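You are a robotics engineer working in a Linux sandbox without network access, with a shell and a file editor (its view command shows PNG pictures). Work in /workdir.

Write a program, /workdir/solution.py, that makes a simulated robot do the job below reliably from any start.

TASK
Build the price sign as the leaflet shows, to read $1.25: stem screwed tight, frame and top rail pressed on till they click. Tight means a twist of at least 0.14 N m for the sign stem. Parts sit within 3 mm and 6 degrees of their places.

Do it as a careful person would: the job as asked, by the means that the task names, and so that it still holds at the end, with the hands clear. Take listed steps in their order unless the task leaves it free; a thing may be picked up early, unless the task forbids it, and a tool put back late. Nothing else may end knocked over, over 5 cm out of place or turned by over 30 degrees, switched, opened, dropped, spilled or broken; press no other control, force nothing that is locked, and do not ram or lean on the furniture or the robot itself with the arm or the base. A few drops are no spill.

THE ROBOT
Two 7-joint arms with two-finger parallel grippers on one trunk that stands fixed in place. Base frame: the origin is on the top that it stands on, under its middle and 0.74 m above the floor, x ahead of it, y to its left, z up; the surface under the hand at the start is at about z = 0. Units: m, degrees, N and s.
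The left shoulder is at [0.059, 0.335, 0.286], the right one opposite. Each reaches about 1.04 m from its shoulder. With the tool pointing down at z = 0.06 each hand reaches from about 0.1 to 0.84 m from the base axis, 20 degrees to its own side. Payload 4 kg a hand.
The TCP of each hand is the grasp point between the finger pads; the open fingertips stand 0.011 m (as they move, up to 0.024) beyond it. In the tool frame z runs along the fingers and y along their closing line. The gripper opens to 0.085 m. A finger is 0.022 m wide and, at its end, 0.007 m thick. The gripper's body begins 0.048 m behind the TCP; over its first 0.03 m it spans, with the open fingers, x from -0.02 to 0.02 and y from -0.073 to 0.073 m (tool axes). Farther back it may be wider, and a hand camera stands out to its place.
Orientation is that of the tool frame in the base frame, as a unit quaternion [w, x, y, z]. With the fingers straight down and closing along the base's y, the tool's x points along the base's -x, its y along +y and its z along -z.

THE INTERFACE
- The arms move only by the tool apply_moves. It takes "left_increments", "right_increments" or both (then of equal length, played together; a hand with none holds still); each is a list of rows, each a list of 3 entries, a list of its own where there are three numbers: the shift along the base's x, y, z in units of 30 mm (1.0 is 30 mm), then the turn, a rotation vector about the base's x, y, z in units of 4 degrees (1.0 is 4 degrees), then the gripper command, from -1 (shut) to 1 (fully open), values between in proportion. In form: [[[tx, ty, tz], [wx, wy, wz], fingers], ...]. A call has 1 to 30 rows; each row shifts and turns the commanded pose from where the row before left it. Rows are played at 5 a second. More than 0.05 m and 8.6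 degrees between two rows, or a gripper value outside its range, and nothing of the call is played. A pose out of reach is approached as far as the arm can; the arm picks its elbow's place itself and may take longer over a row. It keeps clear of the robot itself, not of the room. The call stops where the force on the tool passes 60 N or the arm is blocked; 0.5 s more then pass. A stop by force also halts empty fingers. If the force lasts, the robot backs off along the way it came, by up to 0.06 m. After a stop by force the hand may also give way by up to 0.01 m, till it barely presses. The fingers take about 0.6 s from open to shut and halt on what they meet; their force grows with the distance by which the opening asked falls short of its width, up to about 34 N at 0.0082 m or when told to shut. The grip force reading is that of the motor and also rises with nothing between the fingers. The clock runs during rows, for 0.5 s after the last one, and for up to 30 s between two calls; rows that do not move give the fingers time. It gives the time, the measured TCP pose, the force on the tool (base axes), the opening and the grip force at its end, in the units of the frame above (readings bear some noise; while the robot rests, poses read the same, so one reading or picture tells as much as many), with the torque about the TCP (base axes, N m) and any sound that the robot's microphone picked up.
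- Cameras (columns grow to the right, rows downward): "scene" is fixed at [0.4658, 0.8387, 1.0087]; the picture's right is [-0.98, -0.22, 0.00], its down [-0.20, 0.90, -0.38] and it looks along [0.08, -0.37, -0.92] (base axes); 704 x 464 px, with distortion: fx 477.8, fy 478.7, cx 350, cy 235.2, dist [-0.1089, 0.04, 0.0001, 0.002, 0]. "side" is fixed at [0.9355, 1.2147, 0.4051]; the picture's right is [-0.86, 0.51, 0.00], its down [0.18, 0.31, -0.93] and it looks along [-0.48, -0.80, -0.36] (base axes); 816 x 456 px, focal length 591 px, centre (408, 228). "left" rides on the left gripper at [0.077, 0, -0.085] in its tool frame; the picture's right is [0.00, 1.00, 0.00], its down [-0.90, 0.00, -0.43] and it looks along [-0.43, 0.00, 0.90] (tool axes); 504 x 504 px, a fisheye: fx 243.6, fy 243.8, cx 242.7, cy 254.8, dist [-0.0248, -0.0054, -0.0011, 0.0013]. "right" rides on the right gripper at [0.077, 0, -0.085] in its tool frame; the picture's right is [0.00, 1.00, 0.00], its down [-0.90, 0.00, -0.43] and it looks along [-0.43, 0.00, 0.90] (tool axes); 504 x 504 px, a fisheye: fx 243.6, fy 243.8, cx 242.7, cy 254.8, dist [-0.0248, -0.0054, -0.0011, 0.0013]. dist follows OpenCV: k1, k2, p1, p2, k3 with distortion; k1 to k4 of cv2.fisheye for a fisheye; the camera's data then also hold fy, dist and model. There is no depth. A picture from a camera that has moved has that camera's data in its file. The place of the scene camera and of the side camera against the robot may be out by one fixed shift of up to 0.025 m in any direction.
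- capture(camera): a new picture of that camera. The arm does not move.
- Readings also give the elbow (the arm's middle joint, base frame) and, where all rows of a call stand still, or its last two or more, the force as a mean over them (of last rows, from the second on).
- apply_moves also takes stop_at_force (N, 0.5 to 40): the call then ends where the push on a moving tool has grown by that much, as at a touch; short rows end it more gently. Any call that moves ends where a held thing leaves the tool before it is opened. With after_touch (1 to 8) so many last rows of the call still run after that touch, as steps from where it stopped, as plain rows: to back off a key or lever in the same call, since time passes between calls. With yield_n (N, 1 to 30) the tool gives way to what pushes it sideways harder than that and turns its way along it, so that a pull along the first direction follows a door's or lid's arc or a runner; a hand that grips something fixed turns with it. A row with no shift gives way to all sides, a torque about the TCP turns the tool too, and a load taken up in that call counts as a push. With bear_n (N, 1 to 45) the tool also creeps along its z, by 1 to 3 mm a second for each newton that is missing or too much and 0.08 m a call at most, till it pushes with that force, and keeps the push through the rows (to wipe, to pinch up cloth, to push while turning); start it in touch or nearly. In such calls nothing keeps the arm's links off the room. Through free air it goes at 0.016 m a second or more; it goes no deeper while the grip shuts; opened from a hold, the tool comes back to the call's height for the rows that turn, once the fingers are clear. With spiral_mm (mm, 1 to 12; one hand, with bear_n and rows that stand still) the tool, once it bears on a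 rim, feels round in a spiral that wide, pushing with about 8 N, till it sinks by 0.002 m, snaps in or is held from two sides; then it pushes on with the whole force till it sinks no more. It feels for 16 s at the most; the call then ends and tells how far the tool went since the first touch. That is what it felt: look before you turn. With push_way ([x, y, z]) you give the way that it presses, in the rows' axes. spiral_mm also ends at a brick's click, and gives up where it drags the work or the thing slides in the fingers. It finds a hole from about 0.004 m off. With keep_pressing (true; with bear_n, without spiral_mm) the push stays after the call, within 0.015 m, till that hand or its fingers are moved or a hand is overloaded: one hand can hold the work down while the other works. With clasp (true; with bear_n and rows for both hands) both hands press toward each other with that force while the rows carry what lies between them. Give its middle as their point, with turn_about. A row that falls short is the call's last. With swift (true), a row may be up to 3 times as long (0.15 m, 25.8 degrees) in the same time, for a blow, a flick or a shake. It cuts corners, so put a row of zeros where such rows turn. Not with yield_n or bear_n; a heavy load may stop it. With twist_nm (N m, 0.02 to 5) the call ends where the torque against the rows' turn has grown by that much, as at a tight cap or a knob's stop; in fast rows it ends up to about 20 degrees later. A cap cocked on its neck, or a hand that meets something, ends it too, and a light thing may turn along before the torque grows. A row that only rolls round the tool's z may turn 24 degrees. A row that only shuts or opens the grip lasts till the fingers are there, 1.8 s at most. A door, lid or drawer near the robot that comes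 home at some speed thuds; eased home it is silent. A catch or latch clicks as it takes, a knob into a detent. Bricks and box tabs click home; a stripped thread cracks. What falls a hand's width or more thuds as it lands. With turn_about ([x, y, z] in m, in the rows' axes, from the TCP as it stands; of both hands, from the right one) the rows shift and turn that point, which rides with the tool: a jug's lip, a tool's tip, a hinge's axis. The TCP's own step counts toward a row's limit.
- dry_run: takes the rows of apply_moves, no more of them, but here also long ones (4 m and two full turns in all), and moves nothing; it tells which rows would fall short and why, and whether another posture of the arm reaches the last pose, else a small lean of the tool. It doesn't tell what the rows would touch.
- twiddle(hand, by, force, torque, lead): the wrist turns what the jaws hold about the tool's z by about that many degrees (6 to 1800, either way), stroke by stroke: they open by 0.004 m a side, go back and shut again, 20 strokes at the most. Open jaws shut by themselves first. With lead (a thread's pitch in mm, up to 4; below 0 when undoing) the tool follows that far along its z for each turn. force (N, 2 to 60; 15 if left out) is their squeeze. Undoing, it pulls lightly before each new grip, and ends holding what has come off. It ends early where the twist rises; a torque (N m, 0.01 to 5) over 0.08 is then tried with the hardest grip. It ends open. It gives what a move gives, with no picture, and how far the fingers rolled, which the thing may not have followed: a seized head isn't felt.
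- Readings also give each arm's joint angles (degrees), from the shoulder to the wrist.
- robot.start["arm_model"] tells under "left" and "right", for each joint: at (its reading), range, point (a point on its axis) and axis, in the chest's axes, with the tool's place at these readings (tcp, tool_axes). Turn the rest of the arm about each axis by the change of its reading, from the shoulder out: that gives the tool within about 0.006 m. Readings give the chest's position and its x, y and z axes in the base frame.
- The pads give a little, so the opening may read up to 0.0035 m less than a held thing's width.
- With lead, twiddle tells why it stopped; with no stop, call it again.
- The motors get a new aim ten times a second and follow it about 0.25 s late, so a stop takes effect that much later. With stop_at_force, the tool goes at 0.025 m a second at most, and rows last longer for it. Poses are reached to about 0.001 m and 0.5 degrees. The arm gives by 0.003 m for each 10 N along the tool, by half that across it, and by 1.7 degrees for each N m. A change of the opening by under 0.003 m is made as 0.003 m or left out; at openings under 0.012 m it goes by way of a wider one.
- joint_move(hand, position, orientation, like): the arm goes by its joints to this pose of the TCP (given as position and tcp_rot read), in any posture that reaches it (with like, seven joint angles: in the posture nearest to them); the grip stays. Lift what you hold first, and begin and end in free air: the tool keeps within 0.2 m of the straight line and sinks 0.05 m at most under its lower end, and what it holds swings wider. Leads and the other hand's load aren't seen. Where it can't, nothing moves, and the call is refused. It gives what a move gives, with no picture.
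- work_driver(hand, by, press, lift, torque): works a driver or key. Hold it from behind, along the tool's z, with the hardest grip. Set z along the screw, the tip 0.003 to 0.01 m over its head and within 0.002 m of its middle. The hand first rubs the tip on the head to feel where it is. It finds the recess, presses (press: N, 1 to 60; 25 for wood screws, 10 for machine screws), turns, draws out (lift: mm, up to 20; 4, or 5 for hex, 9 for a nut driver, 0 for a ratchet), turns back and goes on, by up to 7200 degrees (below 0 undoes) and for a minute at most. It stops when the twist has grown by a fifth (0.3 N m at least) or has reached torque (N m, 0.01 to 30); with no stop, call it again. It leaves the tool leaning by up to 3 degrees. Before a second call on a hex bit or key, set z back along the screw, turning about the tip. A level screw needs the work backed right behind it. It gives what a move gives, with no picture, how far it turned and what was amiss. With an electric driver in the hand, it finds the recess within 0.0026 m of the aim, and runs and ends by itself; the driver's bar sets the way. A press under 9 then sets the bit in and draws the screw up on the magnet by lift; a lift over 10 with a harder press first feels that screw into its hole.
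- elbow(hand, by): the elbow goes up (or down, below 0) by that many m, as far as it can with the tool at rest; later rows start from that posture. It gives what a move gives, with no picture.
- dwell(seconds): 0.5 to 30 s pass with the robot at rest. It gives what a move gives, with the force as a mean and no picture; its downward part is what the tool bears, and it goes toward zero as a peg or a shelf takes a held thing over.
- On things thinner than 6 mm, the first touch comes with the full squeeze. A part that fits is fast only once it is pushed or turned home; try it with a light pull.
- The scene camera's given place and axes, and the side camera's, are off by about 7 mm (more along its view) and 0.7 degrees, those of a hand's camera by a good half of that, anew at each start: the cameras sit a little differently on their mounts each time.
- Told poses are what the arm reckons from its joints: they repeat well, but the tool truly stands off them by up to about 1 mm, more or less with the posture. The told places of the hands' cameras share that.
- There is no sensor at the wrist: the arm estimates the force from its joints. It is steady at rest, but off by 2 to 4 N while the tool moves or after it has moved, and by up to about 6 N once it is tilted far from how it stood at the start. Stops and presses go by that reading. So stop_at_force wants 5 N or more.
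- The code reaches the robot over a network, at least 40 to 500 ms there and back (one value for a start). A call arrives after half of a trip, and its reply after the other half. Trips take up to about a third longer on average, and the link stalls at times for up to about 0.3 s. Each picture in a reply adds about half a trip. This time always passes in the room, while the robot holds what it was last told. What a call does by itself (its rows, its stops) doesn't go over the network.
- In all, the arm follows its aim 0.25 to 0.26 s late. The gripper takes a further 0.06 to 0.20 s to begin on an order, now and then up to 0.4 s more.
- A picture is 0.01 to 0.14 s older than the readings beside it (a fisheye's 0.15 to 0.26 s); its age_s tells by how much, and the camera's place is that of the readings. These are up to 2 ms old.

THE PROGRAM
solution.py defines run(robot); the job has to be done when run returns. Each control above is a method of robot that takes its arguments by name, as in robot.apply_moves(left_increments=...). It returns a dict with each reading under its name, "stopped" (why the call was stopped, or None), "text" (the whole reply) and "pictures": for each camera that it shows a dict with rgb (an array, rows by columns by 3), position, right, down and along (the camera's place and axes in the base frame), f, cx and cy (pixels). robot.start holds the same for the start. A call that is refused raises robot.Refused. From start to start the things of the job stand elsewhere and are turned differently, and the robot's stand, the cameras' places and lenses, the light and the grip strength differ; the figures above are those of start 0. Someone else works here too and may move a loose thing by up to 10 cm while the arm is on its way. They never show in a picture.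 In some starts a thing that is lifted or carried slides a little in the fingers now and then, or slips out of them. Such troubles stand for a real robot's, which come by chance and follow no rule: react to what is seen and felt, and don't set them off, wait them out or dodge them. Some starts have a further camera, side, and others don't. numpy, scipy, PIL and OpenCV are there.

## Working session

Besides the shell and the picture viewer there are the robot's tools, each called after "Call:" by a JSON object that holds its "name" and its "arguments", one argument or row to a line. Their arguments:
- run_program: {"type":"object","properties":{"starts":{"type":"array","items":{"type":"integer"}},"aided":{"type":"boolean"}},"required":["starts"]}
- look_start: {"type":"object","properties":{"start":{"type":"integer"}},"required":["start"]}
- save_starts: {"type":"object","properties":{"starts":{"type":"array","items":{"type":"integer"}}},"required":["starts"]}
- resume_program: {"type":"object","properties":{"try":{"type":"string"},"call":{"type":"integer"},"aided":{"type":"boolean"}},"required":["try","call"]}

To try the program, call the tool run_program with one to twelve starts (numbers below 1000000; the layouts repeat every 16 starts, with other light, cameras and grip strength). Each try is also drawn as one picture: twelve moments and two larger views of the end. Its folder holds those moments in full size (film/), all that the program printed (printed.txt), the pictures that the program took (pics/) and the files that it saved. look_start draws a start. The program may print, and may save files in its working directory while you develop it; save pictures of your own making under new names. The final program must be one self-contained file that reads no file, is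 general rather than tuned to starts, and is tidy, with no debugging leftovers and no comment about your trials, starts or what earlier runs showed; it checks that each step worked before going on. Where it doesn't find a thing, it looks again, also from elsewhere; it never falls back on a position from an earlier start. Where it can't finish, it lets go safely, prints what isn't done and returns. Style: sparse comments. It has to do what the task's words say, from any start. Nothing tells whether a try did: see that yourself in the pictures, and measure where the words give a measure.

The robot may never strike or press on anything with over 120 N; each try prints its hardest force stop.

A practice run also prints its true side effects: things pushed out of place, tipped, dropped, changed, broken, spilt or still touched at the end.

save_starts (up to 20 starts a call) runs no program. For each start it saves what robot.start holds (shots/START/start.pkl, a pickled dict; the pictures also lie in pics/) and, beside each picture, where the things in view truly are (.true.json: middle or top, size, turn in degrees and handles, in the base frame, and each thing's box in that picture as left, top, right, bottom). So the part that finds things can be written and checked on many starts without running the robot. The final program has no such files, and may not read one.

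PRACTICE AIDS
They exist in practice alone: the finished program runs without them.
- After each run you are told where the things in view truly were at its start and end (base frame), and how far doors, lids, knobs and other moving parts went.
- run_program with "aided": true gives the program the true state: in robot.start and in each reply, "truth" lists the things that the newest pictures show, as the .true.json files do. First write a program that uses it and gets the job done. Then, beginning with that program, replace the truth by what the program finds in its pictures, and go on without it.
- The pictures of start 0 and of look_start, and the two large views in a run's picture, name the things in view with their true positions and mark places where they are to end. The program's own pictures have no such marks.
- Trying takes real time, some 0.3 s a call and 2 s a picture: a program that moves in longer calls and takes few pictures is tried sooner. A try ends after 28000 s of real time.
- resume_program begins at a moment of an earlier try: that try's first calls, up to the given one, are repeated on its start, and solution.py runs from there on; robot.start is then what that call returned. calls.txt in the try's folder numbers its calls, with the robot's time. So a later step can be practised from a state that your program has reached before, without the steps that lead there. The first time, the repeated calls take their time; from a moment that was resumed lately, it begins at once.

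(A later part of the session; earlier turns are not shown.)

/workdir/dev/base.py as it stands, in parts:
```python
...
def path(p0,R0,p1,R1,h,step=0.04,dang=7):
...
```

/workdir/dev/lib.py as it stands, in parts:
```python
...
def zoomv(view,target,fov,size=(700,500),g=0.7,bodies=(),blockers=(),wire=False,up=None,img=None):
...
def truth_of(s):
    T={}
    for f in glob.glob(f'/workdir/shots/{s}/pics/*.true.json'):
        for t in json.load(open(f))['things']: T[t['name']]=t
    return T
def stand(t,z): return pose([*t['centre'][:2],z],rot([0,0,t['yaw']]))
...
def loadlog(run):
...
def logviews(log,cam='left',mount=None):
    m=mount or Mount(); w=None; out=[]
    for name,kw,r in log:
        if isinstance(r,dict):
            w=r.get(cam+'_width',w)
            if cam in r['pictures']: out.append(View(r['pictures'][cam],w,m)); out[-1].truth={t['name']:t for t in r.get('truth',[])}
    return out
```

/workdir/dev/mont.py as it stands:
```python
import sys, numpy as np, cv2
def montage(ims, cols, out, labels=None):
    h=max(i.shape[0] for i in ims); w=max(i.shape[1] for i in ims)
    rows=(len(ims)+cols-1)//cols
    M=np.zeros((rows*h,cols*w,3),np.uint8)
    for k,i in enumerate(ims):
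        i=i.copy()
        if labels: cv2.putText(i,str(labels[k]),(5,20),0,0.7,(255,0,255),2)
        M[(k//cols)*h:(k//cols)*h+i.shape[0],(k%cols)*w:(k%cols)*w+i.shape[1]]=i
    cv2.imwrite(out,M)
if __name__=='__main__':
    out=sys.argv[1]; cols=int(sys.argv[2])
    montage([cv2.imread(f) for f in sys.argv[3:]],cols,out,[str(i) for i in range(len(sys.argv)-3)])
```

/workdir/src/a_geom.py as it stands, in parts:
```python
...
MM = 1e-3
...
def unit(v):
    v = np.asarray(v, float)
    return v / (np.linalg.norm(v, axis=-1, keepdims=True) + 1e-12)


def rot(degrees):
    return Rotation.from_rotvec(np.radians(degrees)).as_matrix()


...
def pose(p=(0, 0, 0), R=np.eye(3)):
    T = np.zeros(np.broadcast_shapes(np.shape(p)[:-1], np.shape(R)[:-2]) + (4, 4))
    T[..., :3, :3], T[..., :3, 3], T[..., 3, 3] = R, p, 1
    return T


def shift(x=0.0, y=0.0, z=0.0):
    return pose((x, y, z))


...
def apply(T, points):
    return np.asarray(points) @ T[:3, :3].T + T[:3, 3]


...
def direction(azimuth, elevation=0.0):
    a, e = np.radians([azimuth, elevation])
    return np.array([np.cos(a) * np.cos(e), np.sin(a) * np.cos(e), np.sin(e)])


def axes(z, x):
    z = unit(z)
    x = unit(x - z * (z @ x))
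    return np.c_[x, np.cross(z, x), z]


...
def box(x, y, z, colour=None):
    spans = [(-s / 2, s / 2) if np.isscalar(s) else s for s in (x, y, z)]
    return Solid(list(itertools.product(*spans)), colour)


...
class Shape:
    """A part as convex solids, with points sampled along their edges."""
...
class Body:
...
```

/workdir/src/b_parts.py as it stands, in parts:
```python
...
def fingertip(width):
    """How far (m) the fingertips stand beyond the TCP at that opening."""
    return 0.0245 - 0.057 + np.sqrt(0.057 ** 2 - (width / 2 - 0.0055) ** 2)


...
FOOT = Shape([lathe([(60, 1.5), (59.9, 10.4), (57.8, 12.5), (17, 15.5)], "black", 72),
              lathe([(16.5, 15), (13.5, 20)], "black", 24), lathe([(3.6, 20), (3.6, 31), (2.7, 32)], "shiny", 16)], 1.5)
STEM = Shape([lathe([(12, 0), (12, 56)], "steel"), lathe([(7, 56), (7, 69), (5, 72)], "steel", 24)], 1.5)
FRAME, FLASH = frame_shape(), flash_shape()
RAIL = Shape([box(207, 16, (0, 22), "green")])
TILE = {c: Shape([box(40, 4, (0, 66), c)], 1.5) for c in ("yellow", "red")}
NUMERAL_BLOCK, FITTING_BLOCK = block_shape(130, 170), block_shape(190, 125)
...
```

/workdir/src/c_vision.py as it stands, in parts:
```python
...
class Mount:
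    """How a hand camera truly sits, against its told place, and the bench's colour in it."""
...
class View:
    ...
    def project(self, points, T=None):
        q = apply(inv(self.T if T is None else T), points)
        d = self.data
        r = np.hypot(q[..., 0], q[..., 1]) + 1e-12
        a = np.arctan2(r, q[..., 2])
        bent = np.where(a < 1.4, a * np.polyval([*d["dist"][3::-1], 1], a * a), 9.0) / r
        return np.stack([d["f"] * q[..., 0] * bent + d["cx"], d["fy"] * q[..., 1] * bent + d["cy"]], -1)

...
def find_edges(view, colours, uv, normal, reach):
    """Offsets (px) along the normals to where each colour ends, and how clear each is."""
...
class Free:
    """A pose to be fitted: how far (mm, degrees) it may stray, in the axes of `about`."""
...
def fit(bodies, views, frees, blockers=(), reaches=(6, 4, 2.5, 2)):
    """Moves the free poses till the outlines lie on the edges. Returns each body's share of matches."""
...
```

View /workdir/dev/m.png

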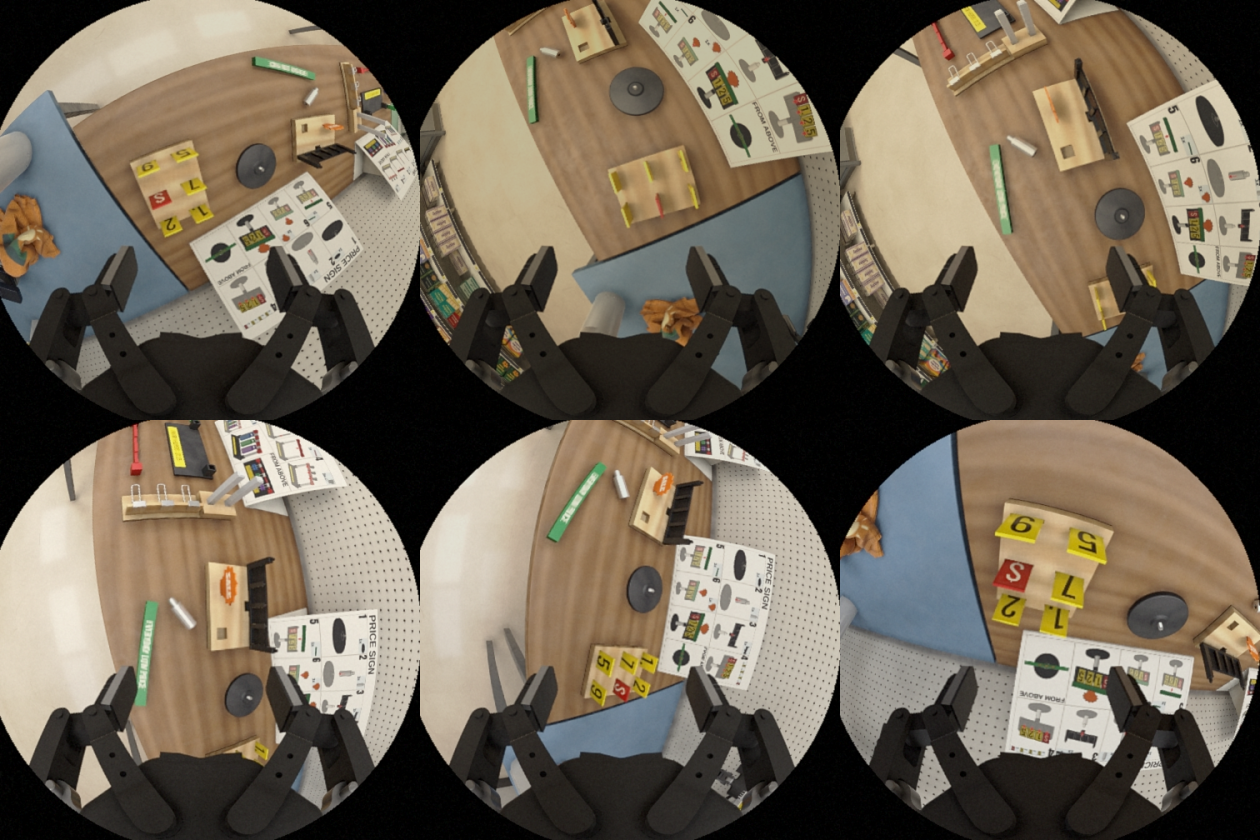

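Call:
{"name": "run_program", "arguments": {
  "starts": [2,3,4,5,7,8,10,13],
  "aided": true
}}

```text
start 2: the program ran to its end; ended at 22 s after 12 calls; force stops 0; side effects: none; picture: runs/014_start2/film.png
truly, at the start (base frame, m): sign foot middle [0.449, 0.556, 0.016], turned 43.0 degrees; sale flash middle [0.754, 0.598, 0.044], turned -131.0 degrees; dollar tile middle [0.399, 0.304, 0.038], turned -137.0 degrees; numeral one tile middle [0.5, 0.303, 0.038], turned -137.0 degrees; numeral two tile middle [0.447, 0.254, 0.038], turned -137.0 degrees; numeral five tile middle [0.404, 0.405, 0.038], turned -137.0 degrees; sign stem middle [0.592, 0.644, 0.012], turned -117.0 degrees; sign frame middle [0.784, 0.518, 0.059], turned -131.0 degrees; top rail middle [0.58, 0.401, 0.008], turned -3.0 degrees; numeral seven tile middle [0.452, 0.354, 0.038], turned -137.0 degrees; numeral nine tile middle [0.351, 0.355, 0.038], turned -137.0 degrees; orange t-shirt middle [0.089, 0.135, 0.035], its own corners (two of the hem, then the upper outer ends) [[0.007, 0.193, 0.002], [0.052, 0.114, 0.001], [0.088, 0.036, 0.001], [0.12, 0.222, 0.001]], the middle of its top edge [0.185, 0.094, 0.01], 22% lying open; numeral block middle [0.426, 0.329, 0.01], turned -137.0 degrees; fitting block middle [0.754, 0.545, 0.01], turned -131.0 degrees
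truly, at the end (base frame, m): sign foot middle [0.449, 0.556, 0.016], turned 43.0 degrees; sale flash middle [0.754, 0.598, 0.044], turned -131.0 degrees; dollar tile middle [0.399, 0.304, 0.038], turned -137.0 degrees; numeral one tile middle [0.5, 0.303, 0.038], turned -137.0 degrees; numeral two tile middle [0.447, 0.254, 0.038], turned -137.0 degrees; numeral five tile middle [0.404, 0.405, 0.038], turned -137.0 degrees; sign stem middle [0.592, 0.644, 0.012], turned -117.0 degrees; sign frame middle [0.784, 0.518, 0.059], turned -131.0 degrees; top rail middle [0.58, 0.401, 0.008], turned -3.0 degrees; numeral seven tile middle [0.452, 0.354, 0.038], turned -137.0 degrees; numeral nine tile middle [0.351, 0.355, 0.038], turned -137.0 degrees; numeral block middle [0.426, 0.329, 0.01], turned -137.0 degrees; leaflet middle [0.749, 0.266, 0.133], turned -135.0 degrees; orange t-shirt middle [0.089, 0.135, 0.035], its own corners (two of the hem, then the upper outer ends) [[0.007, 0.193, 0.002], [0.052, 0.114, 0.001], [0.088, 0.036, 0.001], [0.12, 0.222, 0.001]], the middle of its top edge [0.185, 0.094, 0.01], 22% lying open; fitting block middle [0.754, 0.545, 0.01], turned -131.0 degrees
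5 17.1 23.731769800186157
True
[-54.0, 15.1, -19.7, 122.3, -35.2, 49.4, -96.5] (array([0.69047249, 0.32645352, 0.21306475, 0.60819919]), np.float64(-91.22987820958417))
REAL 29 s, CPU 1 s

start 3: the program ran to its end; ended at 21 s after 12 calls; force stops 0; side effects: none; picture: runs/014_start3/film.png
truly, at the start (base frame, m): sign foot middle [0.559, 0.481, 0.016], turned -34.0 degrees; sale flash middle [0.762, 0.647, 0.044], turned -159.0 degrees; dollar tile middle [0.405, 0.277, 0.038], turned -130.0 degrees; numeral one tile middle [0.505, 0.287, 0.038], turned -130.0 degrees; numeral two tile middle [0.458, 0.232, 0.038], turned -130.0 degrees; numeral five tile middle [0.398, 0.377, 0.038], turned -130.0 degrees; sign stem middle [0.584, 0.313, 0.012], turned -53.0 degrees; sign frame middle [0.752, 0.562, 0.059], turned -159.0 degrees; top rail middle [0.599, 0.687, 0.008], turned 35.0 degrees; numeral nine tile middle [0.352, 0.323, 0.038], turned -130.0 degrees; orange t-shirt middle [0.089, 0.135, 0.035], its own corners (two of the hem, then the upper outer ends) [[0.007, 0.193, 0.002], [0.052, 0.114, 0.001], [0.088, 0.036, 0.001], [0.12, 0.222, 0.001]], the middle of its top edge [0.185, 0.094, 0.01], 22% lying open; numeral block middle [0.428, 0.305, 0.01], turned -130.0 degrees; numeral seven tile middle [0.452, 0.332, 0.038], turned -130.0 degrees
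truly, at the end (base frame, m): sign foot middle [0.559, 0.481, 0.016], turned -34.0 degrees; sale flash middle [0.762, 0.647, 0.044], turned -159.0 degrees; dollar tile middle [0.405, 0.277, 0.038], turned -130.0 degrees; numeral one tile middle [0.505, 0.287, 0.038], turned -130.0 degrees; numeral two tile middle [0.458, 0.232, 0.038], turned -130.0 degrees; numeral five tile middle [0.398, 0.377, 0.038], turned -130.0 degrees; sign stem middle [0.584, 0.313, 0.012], turned -53.0 degrees; sign frame middle [0.752, 0.562, 0.059], turned -159.0 degrees; top rail middle [0.599, 0.687, 0.008], turned 35.0 degrees; numeral seven tile middle [0.452, 0.332, 0.038], turned -130.0 degrees; numeral nine tile middle [0.352, 0.323, 0.038], turned -130.0 degrees; numeral block middle [0.428, 0.305, 0.01], turned -130.0 degrees; orange t-shirt middle [0.089, 0.135, 0.035], its own corners (two of the hem, then the upper outer ends) [[0.007, 0.193, 0.002], [0.052, 0.114, 0.001], [0.088, 0.036, 0.001], [0.12, 0.222, 0.001]], the middle of its top edge [0.185, 0.094, 0.01], 22% lying open; leaflet middle [0.778, 0.291, 0.133], turned -135.0 degrees; fitting block middle [0.737, 0.599, 0.01], turned -159.0 degrees
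5 16.2 24.912317991256714
True
[-30.8, 11.5, 6.6, 127.9, -46.5, 49.6, -100.6] (array([0.81908267, 0.36480107, 0.30700985, 0.68668045]), np.float64(-103.00206769064089))
REAL 31 s, CPU 1 s

start 4: the program ran to its end; ended at 20 s after 12 calls; force stops 0; side effects: none; picture: runs/014_start4/film.png
truly, at the start (base frame, m): sign foot middle [0.494, 0.513, 0.016], turned -47.0 degrees; sale flash middle [0.785, 0.638, 0.044], turned -139.0 degrees; dollar tile middle [0.445, 0.284, 0.038], turned -143.0 degrees; numeral one tile middle [0.544, 0.271, 0.038], turned -143.0 degrees; numeral two tile middle [0.487, 0.228, 0.038], turned -143.0 degrees; numeral five tile middle [0.46, 0.383, 0.038], turned -143.0 degrees; sign stem middle [0.664, 0.458, 0.012], turned -80.0 degrees; sign frame middle [0.804, 0.555, 0.059], turned -139.0 degrees; top rail middle [0.636, 0.678, 0.008], turned -92.0 degrees; numeral nine tile middle [0.403, 0.34, 0.038], turned -143.0 degrees; numeral seven tile middle [0.502, 0.327, 0.038], turned -143.0 degrees; numeral block middle [0.473, 0.305, 0.01], turned -143.0 degrees; orange t-shirt middle [0.089, 0.135, 0.035], its own corners (two of the hem, then the upper outer ends) [[0.007, 0.193, 0.002], [0.052, 0.114, 0.001], [0.088, 0.036, 0.001], [0.12, 0.222, 0.001]], the middle of its top edge [0.185, 0.094, 0.01], 22% lying open; leaflet middle [0.708, 0.224, 0.133], turned -133.0 degrees; fitting block middle [0.777, 0.585, 0.01], turned -139.0 degrees
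truly, at the end (base frame, m): sign foot middle [0.494, 0.513, 0.016], turned -47.0 degrees; sale flash middle [0.785, 0.638, 0.044], turned -139.0 degrees; dollar tile middle [0.445, 0.284, 0.038], turned -143.0 degrees; numeral one tile middle [0.544, 0.271, 0.038], turned -143.0 degrees; numeral two tile middle [0.487, 0.228, 0.038], turned -143.0 degrees; numeral five tile middle [0.46, 0.383, 0.038], turned -143.0 degrees; sign stem middle [0.664, 0.458, 0.012], turned -80.0 degrees; sign frame middle [0.804, 0.555, 0.059], turned -139.0 degrees; top rail middle [0.636, 0.678, 0.008], turned -92.0 degrees; numeral nine tile middle [0.403, 0.34, 0.038], turned -143.0 degrees; numeral seven tile middle [0.502, 0.327, 0.038], turned -143.0 degrees; numeral block middle [0.473, 0.305, 0.01], turned -143.0 degrees; leaflet middle [0.708, 0.224, 0.133], turned -133.0 degrees; orange t-shirt middle [0.089, 0.135, 0.035], its own corners (two of the hem, then the upper outer ends) [[0.007, 0.193, 0.002], [0.052, 0.114, 0.001], [0.088, 0.036, 0.001], [0.12, 0.222, 0.001]], the middle of its top edge [0.185, 0.094, 0.01], 22% lying open
5 16.4 26.23569655418396
True
[-15.3, 13.3, 14.1, 122.2, -45.0, 49.8, -66.3] (array([0.67420993, 0.33726159, 0.32954692, 0.46869353]), np.float64(-70.30402940234077))
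REAL 31 s, CPU 1 s

start 5: the program ran to its end; ended at 21 s after 12 calls; force stops 0; side effects: none; picture: runs/014_start5/film.png
truly, at the start (base frame, m): sign foot middle [0.59, 0.445, 0.016], turned -64.0 degrees; sale flash middle [0.78, 0.645, 0.044], turned -159.0 degrees; dollar tile middle [0.364, 0.362, 0.038], turned -150.0 degrees; numeral one tile middle [0.461, 0.337, 0.038], turned -150.0 degrees; numeral two tile middle [0.398, 0.301, 0.038], turned -150.0 degrees; numeral five tile middle [0.391, 0.459, 0.038], turned -150.0 degrees; sign stem middle [0.505, 0.266, 0.012], turned -112.0 degrees; sign frame middle [0.769, 0.561, 0.059], turned -159.0 degrees; top rail middle [0.567, 0.65, 0.008], turned -107.0 degrees; numeral seven tile middle [0.426, 0.398, 0.038], turned -150.0 degrees; numeral nine tile middle [0.329, 0.423, 0.038], turned -150.0 degrees; numeral block middle [0.395, 0.38, 0.01], turned -150.0 degrees; orange t-shirt middle [0.089, 0.135, 0.035], its own corners (two of the hem, then the upper outer ends) [[0.007, 0.193, 0.002], [0.052, 0.114, 0.001], [0.088, 0.036, 0.001], [0.12, 0.222, 0.001]], the middle of its top edge [0.185, 0.094, 0.01], 22% lying open; fitting block middle [0.755, 0.598, 0.01], turned -159.0 degrees
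truly, at the end (base frame, m): sign foot middle [0.59, 0.445, 0.016], turned -64.0 degrees; sale flash middle [0.78, 0.645, 0.044], turned -159.0 degrees; dollar tile middle [0.364, 0.362, 0.038], turned -150.0 degrees; numeral one tile middle [0.461, 0.337, 0.038], turned -150.0 degrees; numeral two tile middle [0.398, 0.301, 0.038], turned -150.0 degrees; numeral five tile middle [0.391, 0.459, 0.038], turned -150.0 degrees; sign stem middle [0.505, 0.266, 0.012], turned -112.0 degrees; sign frame middle [0.769, 0.561, 0.059], turned -159.0 degrees; top rail middle [0.567, 0.65, 0.008], turned -107.0 degrees; numeral nine tile middle [0.329, 0.423, 0.038], turned -150.0 degrees; numeral seven tile middle [0.426, 0.398, 0.038], turned -150.0 degrees; numeral block middle [0.395, 0.38, 0.01], turned -150.0 degrees; orange t-shirt middle [0.089, 0.135, 0.035], its own corners (two of the hem, then the upper outer ends) [[0.007, 0.193, 0.002], [0.052, 0.114, 0.001], [0.088, 0.036, 0.001], [0.12, 0.222, 0.001]], the middle of its top edge [0.185, 0.094, 0.01], 22% lying open; leaflet middle [0.763, 0.284, 0.133], turned -135.0 degrees
5 16.9 23.283979177474976
True
[-44.7, 15.4, 1.1, 119.2, -34.0, 60.0, -57.5] (array([0.60168422, 0.27173842, 0.05395135, 0.39269148]), np.float64(-58.903721372960526))
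REAL 28 s, CPU 1 s

start 7: the program ran to its end; ended at 24 s after 12 calls; force stops 0; side effects: none; picture: runs/014_start7/film.png
truly, at the start (base frame, m): sign foot middle [0.478, 0.561, 0.016], turned -74.0 degrees; sale flash middle [0.685, 0.57, 0.044], turned -123.0 degrees; dollar tile middle [0.394, 0.327, 0.038], turned -159.0 degrees; numeral one tile middle [0.486, 0.287, 0.038], turned -159.0 degrees; numeral two tile middle [0.419, 0.261, 0.038], turned -159.0 degrees; numeral five tile middle [0.436, 0.418, 0.038], turned -159.0 degrees; sign stem middle [0.627, 0.365, 0.012], turned 147.0 degrees; sign frame middle [0.727, 0.496, 0.059], turned -123.0 degrees; top rail middle [0.671, 0.729, 0.008], turned -165.0 degrees; numeral nine tile middle [0.369, 0.392, 0.038], turned -159.0 degrees; numeral seven tile middle [0.461, 0.352, 0.038], turned -159.0 degrees; numeral block middle [0.428, 0.34, 0.01], turned -159.0 degrees; fitting block middle [0.693, 0.517, 0.01], turned -123.0 degrees; orange t-shirt middle [0.089, 0.135, 0.035], its own corners (two of the hem, then the upper outer ends) [[0.007, 0.193, 0.002], [0.052, 0.114, 0.001], [0.088, 0.036, 0.001], [0.12, 0.222, 0.001]], the middle of its top edge [0.185, 0.094, 0.01], 22% lying open
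truly, at the end (base frame, m): sign foot middle [0.478, 0.561, 0.016], turned -74.0 degrees; sale flash middle [0.685, 0.57, 0.044], turned -123.0 degrees; dollar tile middle [0.394, 0.327, 0.038], turned -159.0 degrees; numeral one tile middle [0.486, 0.287, 0.038], turned -159.0 degrees; numeral two tile middle [0.419, 0.261, 0.038], turned -159.0 degrees; numeral five tile middle [0.436, 0.418, 0.038], turned -159.0 degrees; sign stem middle [0.627, 0.365, 0.012], turned 147.0 degrees; sign frame middle [0.727, 0.496, 0.059], turned -123.0 degrees; top rail middle [0.671, 0.729, 0.008], turned -165.0 degrees; numeral nine tile middle [0.369, 0.392, 0.038], turned -159.0 degrees; numeral seven tile middle [0.461, 0.352, 0.038], turned -159.0 degrees; numeral block middle [0.428, 0.34, 0.01], turned -159.0 degrees; fitting block middle [0.693, 0.517, 0.01], turned -123.0 degrees; leaflet middle [0.743, 0.253, 0.133], turned -135.0 degrees; orange t-shirt middle [0.089, 0.135, 0.035], its own corners (two of the hem, then the upper outer ends) [[0.007, 0.193, 0.002], [0.052, 0.114, 0.001], [0.088, 0.036, 0.001], [0.12, 0.222, 0.001]], the middle of its top edge [0.185, 0.094, 0.01], 22% lying open
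5 19.5 28.685901880264282
True
[-44.1, 17.7, -9.9, 116.1, -31.6, 57.6, -54.0] (array([0.52811823, 0.27712739, 0.06398203, 0.34442656]), np.float64(-51.663983445533646))
REAL 34 s, CPU 1 s

start 8: the program ran to its end; ended at 24 s after 12 calls; force stops 0; side effects: none; picture: runs/014_start8/film.png
truly, at the start (base frame, m): sign foot middle [0.496, 0.518, 0.016], turned -33.0 degrees; sale flash middle [0.711, 0.632, 0.044], turned -126.0 degrees; dollar tile middle [0.359, 0.357, 0.038], turned -132.0 degrees; numeral one tile middle [0.459, 0.365, 0.038], turned -132.0 degrees; numeral two tile middle [0.411, 0.311, 0.038], turned -132.0 degrees; numeral five tile middle [0.354, 0.458, 0.038], turned -132.0 degrees; sign stem middle [0.591, 0.69, 0.012], turned -131.0 degrees; sign frame middle [0.749, 0.556, 0.059], turned -126.0 degrees; top rail middle [0.66, 0.674, 0.011], turned -135.0 degrees; numeral seven tile middle [0.406, 0.411, 0.038], turned -132.0 degrees; numeral nine tile middle [0.306, 0.404, 0.038], turned -132.0 degrees; numeral block middle [0.383, 0.384, 0.01], turned -132.0 degrees; orange t-shirt middle [0.089, 0.135, 0.035], its own corners (two of the hem, then the upper outer ends) [[0.007, 0.193, 0.002], [0.052, 0.114, 0.001], [0.088, 0.036, 0.001], [0.12, 0.222, 0.001]], the middle of its top edge [0.185, 0.094, 0.01], 22% lying open; leaflet middle [0.716, 0.276, 0.133], turned -142.0 degrees; fitting block middle [0.716, 0.579, 0.01], turned -126.0 degrees
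truly, at the end (base frame, m): sign foot middle [0.496, 0.518, 0.016], turned -33.0 degrees; sale flash middle [0.711, 0.632, 0.044], turned -126.0 degrees; dollar tile middle [0.359, 0.357, 0.038], turned -132.0 degrees; numeral one tile middle [0.459, 0.365, 0.038], turned -132.0 degrees; numeral two tile middle [0.411, 0.311, 0.038], turned -132.0 degrees; numeral five tile middle [0.354, 0.458, 0.038], turned -132.0 degrees; sign stem middle [0.591, 0.69, 0.012], turned -131.0 degrees; sign frame middle [0.749, 0.556, 0.059], turned -126.0 degrees; top rail middle [0.66, 0.674, 0.011], turned -135.0 degrees; numeral seven tile middle [0.406, 0.411, 0.038], turned -132.0 degrees; numeral nine tile middle [0.306, 0.404, 0.038], turned -132.0 degrees; numeral block middle [0.383, 0.384, 0.01], turned -132.0 degrees; orange t-shirt middle [0.089, 0.135, 0.035], its own corners (two of the hem, then the upper outer ends) [[0.007, 0.193, 0.002], [0.052, 0.114, 0.001], [0.088, 0.036, 0.001], [0.12, 0.222, 0.001]], the middle of its top edge [0.185, 0.094, 0.01], 22% lying open; leaflet middle [0.716, 0.276, 0.133], turned -142.0 degrees; fitting block middle [0.716, 0.579, 0.01], turned -126.0 degrees
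5 18.6 24.404288053512573
True
[-32.2, 16.0, 25.4, 123.0, -42.3, 63.0, -87.0] (array([0.69292513, 0.30206972, 0.09771849, 0.6278696 ]), np.float64(-94.1804401780588))
REAL 31 s, CPU 1 s

start 10: the program ran to its end; ended at 20 s after 12 calls; force stops 0; side effects: none; picture: runs/014_start10/film.png
truly, at the start (base frame, m): sign foot middle [0.493, 0.545, 0.016], turned 15.0 degrees; sale flash middle [0.74, 0.677, 0.044], turned -128.0 degrees; dollar tile middle [0.392, 0.316, 0.038], turned -140.0 degrees; numeral one tile middle [0.492, 0.308, 0.038], turned -140.0 degrees; numeral two tile middle [0.437, 0.262, 0.038], turned -140.0 degrees; numeral five tile middle [0.403, 0.416, 0.038], turned -140.0 degrees; sign stem middle [0.601, 0.41, 0.012], turned 90.0 degrees; sign frame middle [0.775, 0.599, 0.059], turned -128.0 degrees; top rail middle [0.633, 0.734, 0.008], turned -109.0 degrees; numeral seven tile middle [0.447, 0.362, 0.038], turned -140.0 degrees; numeral nine tile middle [0.347, 0.37, 0.038], turned -140.0 degrees; orange t-shirt middle [0.089, 0.135, 0.035], its own corners (two of the hem, then the upper outer ends) [[0.007, 0.193, 0.002], [0.052, 0.114, 0.001], [0.088, 0.036, 0.001], [0.12, 0.222, 0.001]], the middle of its top edge [0.185, 0.094, 0.01], 22% lying open; numeral block middle [0.42, 0.339, 0.01], turned -140.0 degrees; fitting block middle [0.743, 0.624, 0.01], turned -128.0 degrees
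truly, at the end (base frame, m): sign foot middle [0.493, 0.545, 0.016], turned 15.0 degrees; sale flash middle [0.74, 0.677, 0.044], turned -128.0 degrees; dollar tile middle [0.392, 0.316, 0.038], turned -140.0 degrees; numeral one tile middle [0.492, 0.308, 0.038], turned -140.0 degrees; numeral two tile middle [0.437, 0.262, 0.038], turned -140.0 degrees; numeral five tile middle [0.403, 0.416, 0.038], turned -140.0 degrees; sign stem middle [0.601, 0.41, 0.012], turned 90.0 degrees; sign frame middle [0.775, 0.599, 0.059], turned -128.0 degrees; top rail middle [0.633, 0.734, 0.008], turned -109.0 degrees; numeral nine tile middle [0.347, 0.37, 0.038], turned -140.0 degrees; numeral seven tile middle [0.447, 0.362, 0.038], turned -140.0 degrees; numeral block middle [0.42, 0.339, 0.01], turned -140.0 degrees; orange t-shirt middle [0.089, 0.135, 0.035], its own corners (two of the hem, then the upper outer ends) [[0.007, 0.193, 0.002], [0.052, 0.114, 0.001], [0.088, 0.036, 0.001], [0.12, 0.222, 0.001]], the middle of its top edge [0.185, 0.094, 0.01], 22% lying open; leaflet middle [0.744, 0.316, 0.133], turned -135.0 degrees
5 16.1 24.637696027755737
True
[-34.1, 12.0, 5.0, 124.3, -40.3, 53.3, -74.8] (array([0.73064548, 0.31837222, 0.21913359, 0.51102147]), np.float64(-76.65321987713146))
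REAL 30 s, CPU 1 s

start 13: the program ran to its end; ended at 21 s after 12 calls; force stops 0; side effects: none; picture: runs/014_start13/film.png
truly, at the start (base frame, m): sign foot middle [0.561, 0.463, 0.016], turned 50.0 degrees; sale flash middle [0.741, 0.632, 0.044], turned -128.0 degrees; dollar tile middle [0.434, 0.282, 0.038], turned -145.0 degrees; numeral one tile middle [0.533, 0.265, 0.038], turned -145.0 degrees; numeral two tile middle [0.473, 0.224, 0.038], turned -145.0 degrees; numeral five tile middle [0.453, 0.381, 0.038], turned -145.0 degrees; sign stem middle [0.528, 0.63, 0.012], turned -134.0 degrees; sign frame middle [0.776, 0.555, 0.059], turned -128.0 degrees; top rail middle [0.641, 0.747, 0.008], turned -159.0 degrees; numeral nine tile middle [0.394, 0.34, 0.038], turned -145.0 degrees; numeral seven tile middle [0.493, 0.323, 0.038], turned -145.0 degrees; orange t-shirt middle [0.089, 0.135, 0.035], its own corners (two of the hem, then the upper outer ends) [[0.007, 0.193, 0.002], [0.052, 0.114, 0.001], [0.088, 0.036, 0.001], [0.12, 0.222, 0.001]], the middle of its top edge [0.185, 0.094, 0.01], 22% lying open; numeral block middle [0.463, 0.302, 0.01], turned -145.0 degrees
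truly, at the end (base frame, m): sign foot middle [0.561, 0.463, 0.016], turned 50.0 degrees; sale flash middle [0.741, 0.632, 0.044], turned -128.0 degrees; dollar tile middle [0.434, 0.282, 0.038], turned -145.0 degrees; numeral one tile middle [0.533, 0.265, 0.038], turned -145.0 degrees; numeral two tile middle [0.473, 0.224, 0.038], turned -145.0 degrees; numeral five tile middle [0.453, 0.381, 0.038], turned -145.0 degrees; sign stem middle [0.528, 0.63, 0.012], turned -134.0 degrees; sign frame middle [0.776, 0.555, 0.059], turned -128.0 degrees; top rail middle [0.641, 0.747, 0.008], turned -159.0 degrees; numeral nine tile middle [0.394, 0.34, 0.038], turned -145.0 degrees; numeral seven tile middle [0.493, 0.323, 0.038], turned -145.0 degrees; numeral block middle [0.463, 0.302, 0.01], turned -145.0 degrees; leaflet middle [0.782, 0.308, 0.133], turned -138.0 degrees; orange t-shirt middle [0.089, 0.135, 0.035], its own corners (two of the hem, then the upper outer ends) [[0.007, 0.193, 0.002], [0.052, 0.114, 0.001], [0.088, 0.036, 0.001], [0.12, 0.222, 0.001]], the middle of its top edge [0.185, 0.094, 0.01], 22% lying open; fitting block middle [0.744, 0.579, 0.01], turned -128.0 degrees
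5 17.2 23.744269371032715
True
[-31.7, 13.6, -4.8, 121.6, -39.6, 48.3, -70.7] (array([0.66629844, 0.33099913, 0.29478181, 0.46775309]), np.float64(-70.16296360834168))
REAL 29 s, CPU 1 s
```

```bash
cd /workdir/dev; cat > t7.py <<'EOF'
from lib import *
def truthbodies(s):
    T=truth_of(s); B=[]
    for n,sh,z in (('sign foot',FOOT,0),('sign frame',FRAME,.005),('sale flash',FLASH,.007),('numeral block',NUMERAL_BLOCK,0),('fitting block',FITTING_BLOCK,0)):
        if n in T: B.append(Body(n,sh,stand(T[n],z)))
    for n in T:
        if n.endswith('tile'): B.append(Body(n,TILE['red' if 'dollar' in n else 'yellow'],stand(T[n],.005)))
    t=T['top rail']; B.append(Body('top rail',RAIL,pose(t['centre'],rot([0,0,t['yaw']])@rot([t['tilt'],0,0]))@shift(z=-.011)))
    t=T['sign stem']; B.append(Body('sign stem',STEM,pose(t['centre'],axes(direction(t['yaw']),direction(t['yaw']+90)))@shift(z=-.036)))
    return B
RUNS={int(d.split('start')[-1]):os.path.basename(d) for d in glob.glob('/workdir/runs/01[34]_start*')}
if __name__=='__main__':
    out={}
    for s,r in sorted(RUNS.items()):
        t0=time.time(); m=Mount(); V=logviews(loadlog(r),mount=m); B=truthbodies(s); B0=[b.T for b in B]
        fm=Free(m,[4,4,4,.5,.5,.5],np.eye(4))
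        fit(B[:1]+B[-2:-1],V,[fm],B,(10,6,4))
        fr=[fm]+[Free(b,[1,1,0,0,0,1 if 'foot' not in b.name else 0]) for b in B]
        sh=fit(B,V,fr,(),(4,3,2))
        print(s,fm.value,fm.doubt,np.array(list(sh.values())),'%.1fs'%(time.time()-t0)); out[s]=m.T
    pickle.dump(out,open('mounts.pkl','wb'))
    m=Mount(); m.T=out[1]; V=logviews(loadlog(RUNS[1]),mount=m); v=V[-1]
    w=v.gripper.shape; print(fingertip(.0852))
    ims=[]
    for sgn in(-1,1):
        b=Body('gripper',Shape([box(22,(sgn*42.6,sgn*49.6),(11-37.5,11),'black')],1),v.tool)
        g=v.gripper; v.gripper=Body('g',Shape([box(1,1,(-200,-199))]),v.tool)
        ims.append(zoomv(v,apply(v.tool,[0,sgn*.047,-0.005]),30,(600,600),bodies=[b],wire=True,up=-v.T[:3,1],g=0.55))
    cv2.imwrite('m.png',np.hstack(ims))
EOF
python t7.py
```

```text
0 [-3.05 -2.51  6.53  0.04  0.07  0.4 ] [0.24 0.24 0.17 0.03 0.03 0.02] [0.98 0.81 0.7  0.83 0.9  0.99 0.96 0.85 0.87 0.93 0.53 0.42] 1.7s
1 [ 1.28 -1.33 -4.88 -0.03 -0.01 -0.14] [0.25 0.28 0.2  0.04 0.03 0.02] [0.97 0.77 0.64 0.84 0.96 0.96 0.98 0.91 0.94 0.84 0.55 0.32] 1.6s
2 [ 4.35 -4.77  3.18  0.22 -0.11 -0.32] [0.21 0.21 0.15 0.03 0.03 0.02] [0.95 0.91 0.8  0.85 0.95 0.97 0.98 0.99 0.88 0.91 0.93 0.65 0.39] 1.7s
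3 [ 4.37 -1.15  2.93 -0.26 -0.22 -0.26] [0.23 0.24 0.18 0.03 0.03 0.02] [0.95 0.84 0.43 0.87 0.97 0.93 0.96 0.95 0.92 0.87 0.54 0.69] 1.8s
4 [-5.99 -4.18  2.95 -0.41  0.59 -0.02] [0.23 0.24 0.16 0.03 0.03 0.02] [0.98 0.87 0.72 0.9  0.88 0.93 0.87 0.93 0.9  0.87 0.97 0.52 0.48] 1.8s
5 [-0.23  0.51 -3.2   0.34  0.37  0.14] [0.27 0.28 0.17 0.04 0.04 0.03] [0.87 0.78 0.37 0.83 0.68 0.77 0.7  0.78 0.75 0.81 0.88 0.51 0.5 ] 1.7s
7 [0.64 0.34 6.67 0.14 0.09 0.27] [0.21 0.21 0.13 0.03 0.03 0.02] [0.98 0.87 0.8  0.9  0.88 0.93 0.97 0.98 0.9  0.86 0.91 0.63 0.61] 1.9s
8 [ 1.09  1.64 -6.3   0.06 -0.33 -0.01] [0.31 0.27 0.22 0.04 0.04 0.02] [0.99 0.89 0.54 0.92 0.82 0.86 0.96 0.91 0.88 0.89 0.89 0.64 0.43] 1.6s
10 [-0.35 -4.37 -4.76 -0.25  0.63  0.15] [0.22 0.23 0.15 0.03 0.03 0.02] [0.98 0.85 0.72 0.88 0.89 0.96 0.92 0.99 0.93 0.89 0.89 0.57 0.49] 1.6s
13 [-0.78  3.78  3.82  0.13 -0.23  0.23] [0.24 0.23 0.16 0.03 0.03 0.02] [0.99 0.82 0.78 0.9  0.93 0.94 0.98 0.89 0.88 0.96 0.67 0.48] 1.5s
0.010773432958340615
```

View /workdir/dev/m.png

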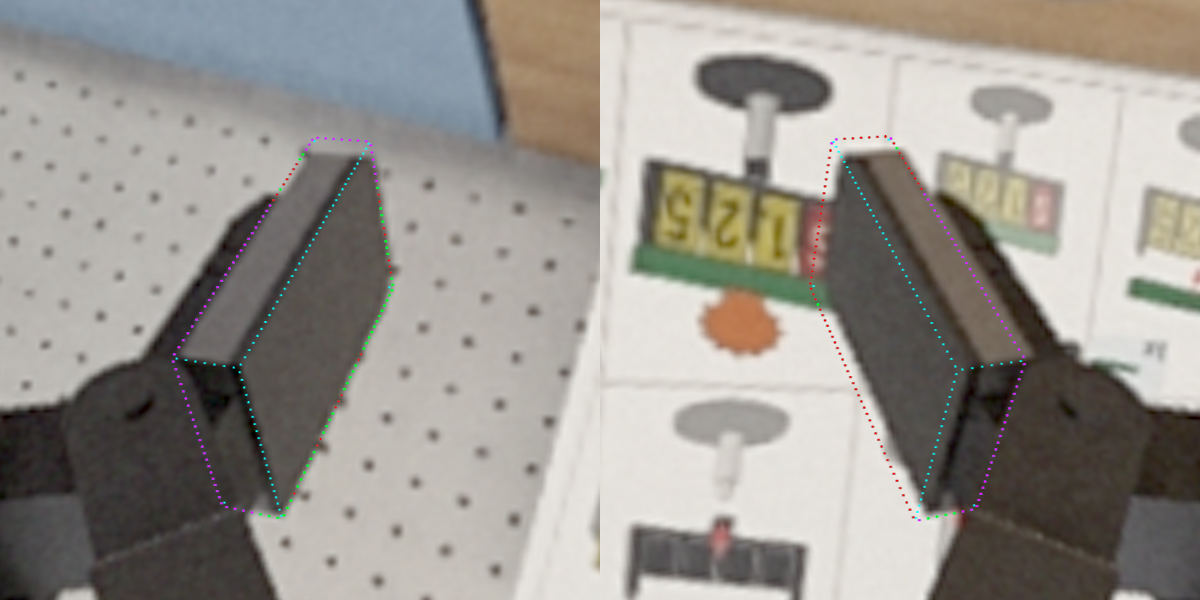

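```bash
cd /workdir/dev; cat > t8.py <<'EOF'
from t7 import *
M=pickle.load(open('mounts.pkl','rb'))
def edges(w,tip,xf=-11,xn=11):
    P=[];N=[]
    for s in(-1,1):
        for a,b,n in (((-9,w,tip),(9,w,tip),(0,0,1)),((xf,w,tip-3),(xf,w,tip-33),(-1,0,0)),((xn,w+1.5,tip),(xn,w+5.5,tip),(0,0,1))):
            a,b=np.array(a,float)*(1,s,1),np.array(b,float)*(1,s,1)
            for t in np.linspace(0,1,10): P.append((a+t*(b-a),unit(b-a),n))
    P=np.array(P,float); return P[:,0]*MM,P[:,1],P[:,2]
def meas(v,P,A,N,reach):
    pts=apply(v.tool,P); uv=v.project(pts); R=v.tool[:3,:3]
    n=unit(v.project(pts+A@R.T*1e-4)-uv)[:,::-1]*(1,-1); n*=np.sign(((v.project(pts+N@R.T*1e-4)-uv)*n).sum(1))[:,None]
    off,cl=find_edges(v,np.array(['black']*len(P)),uv,n,reach)
    J=np.array([((v.project(pts+R[:,k]*1e-4)-uv)*n).sum(1)*10 for k in range(3)]).T
    return off,cl,J
for s,r in sorted(RUNS.items()):
    m=Mount(); m.T=M[s]; V=logviews(loadlog(r),mount=m); P,A,N=edges(42.6,10.8); res=[]
    for v in V:
        d=np.zeros(3)
        for reach in(5,3,2):
            off,cl,J=meas(v,P+d*MM,A,N,reach); w=cl/(1+(off/reach*2)**2)**2
            d+=np.linalg.solve(J.T@(J*w[:,None])+np.eye(3)*.02,J.T@(w*off))
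        off,cl,J=meas(v,P+d*MM,A,N,2)
        res.append([*d,*np.median(off.reshape(6,10),axis=1)])
    print(s,np.median(res,0),np.std(res,0)[:3])
EOF
python t8.py
```

```text
0 [ 0.09  0.07  0.07  0.28 -0.3  -3.18  0.38 -0.22 -3.  ] [0.13 0.04 0.19]
1 [-0.18  0.66 -1.39  0.56 -0.99 -1.14  0.38 -1.18 -0.93] [0.59 0.07 0.18]
2 [-0.92  0.71 -0.72  1.52 -0.83 -0.26  0.58 -1.62 -0.36] [0.26 0.14 0.3 ]
3 [-0.37  1.27 -0.78  0.19 -0.14 -3.33  0.34 -0.17 -3.28] [0.2  0.26 0.93]
4 [-0.48 -0.69 -0.86  0.36 -1.81 -0.26  0.93 -0.82 -0.81] [0.7  0.13 0.31]
5 [-0.82 -0.65 -0.23  0.22 -2.34  0.04  1.54 -0.54 -0.33] [0.49 0.22 0.66]
7 [ 0.38 -0.17 -0.77  0.09 -0.07 -4.32  0.24 -0.11 -3.54] [0.07 0.04 0.23]
8 [ 0.23 -0.39 -0.62  0.13 -0.11 -3.61  0.12 -0.08 -3.56] [0.58 0.07 0.2 ]
10 [ 0.   -0.22 -0.71  0.59 -0.63 -1.69  0.52 -0.53 -1.79] [0.4  0.13 0.55]
13 [ 0.01  0.29 -0.31  0.16 -0.11 -3.87  0.24 -0.11 -3.06] [0.18 0.09 0.52]
```

```bash
cd /workdir/dev; sed -i 's/,((xn,w+1.5,tip),(xn,w+5.5,tip),(0,0,1)))/)/; s/reshape(6,10)/reshape(4,10)/' t8.py; python t8.py
```

```text
0 [ 0.41  0.05  0.38  0.06 -0.03  0.01  0.02] [0.04 0.04 0.05]
1 [ 1.27  0.75 -0.74 -0.03  0.03  0.   -0.04] [0.06 0.03 0.07]
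2 [ 0.56  0.96  0.54  0.05  0.03  0.07 -0.01] [0.04 0.02 0.04]
3 [-0.16  1.26 -0.5  -0.01  0.06  0.09 -0.02] [0.41 0.29 0.69]
4 [ 1.15 -0.86 -0.03  0.12 -0.06 -0.07  0.08] [0.01 0.05 0.05]
5 [ 0.9  -1.09  1.    0.12 -0.08 -0.07  0.08] [0.04 0.06 0.11]
7 [ 0.45 -0.2  -0.52 -0.05  0.06  0.16 -0.04] [0.03 0.04 0.07]
8 [ 0.32 -0.39 -0.5  -0.   -0.01  0.02  0.  ] [0.09 0.06 0.16]
10 [ 0.74 -0.22  0.07  0.02  0.02  0.02 -0.01] [0.04 0.03 0.05]
13 [ 0.13  0.31 -0.11 -0.02  0.04  0.08 -0.02] [0.04 0.05 0.05]
```

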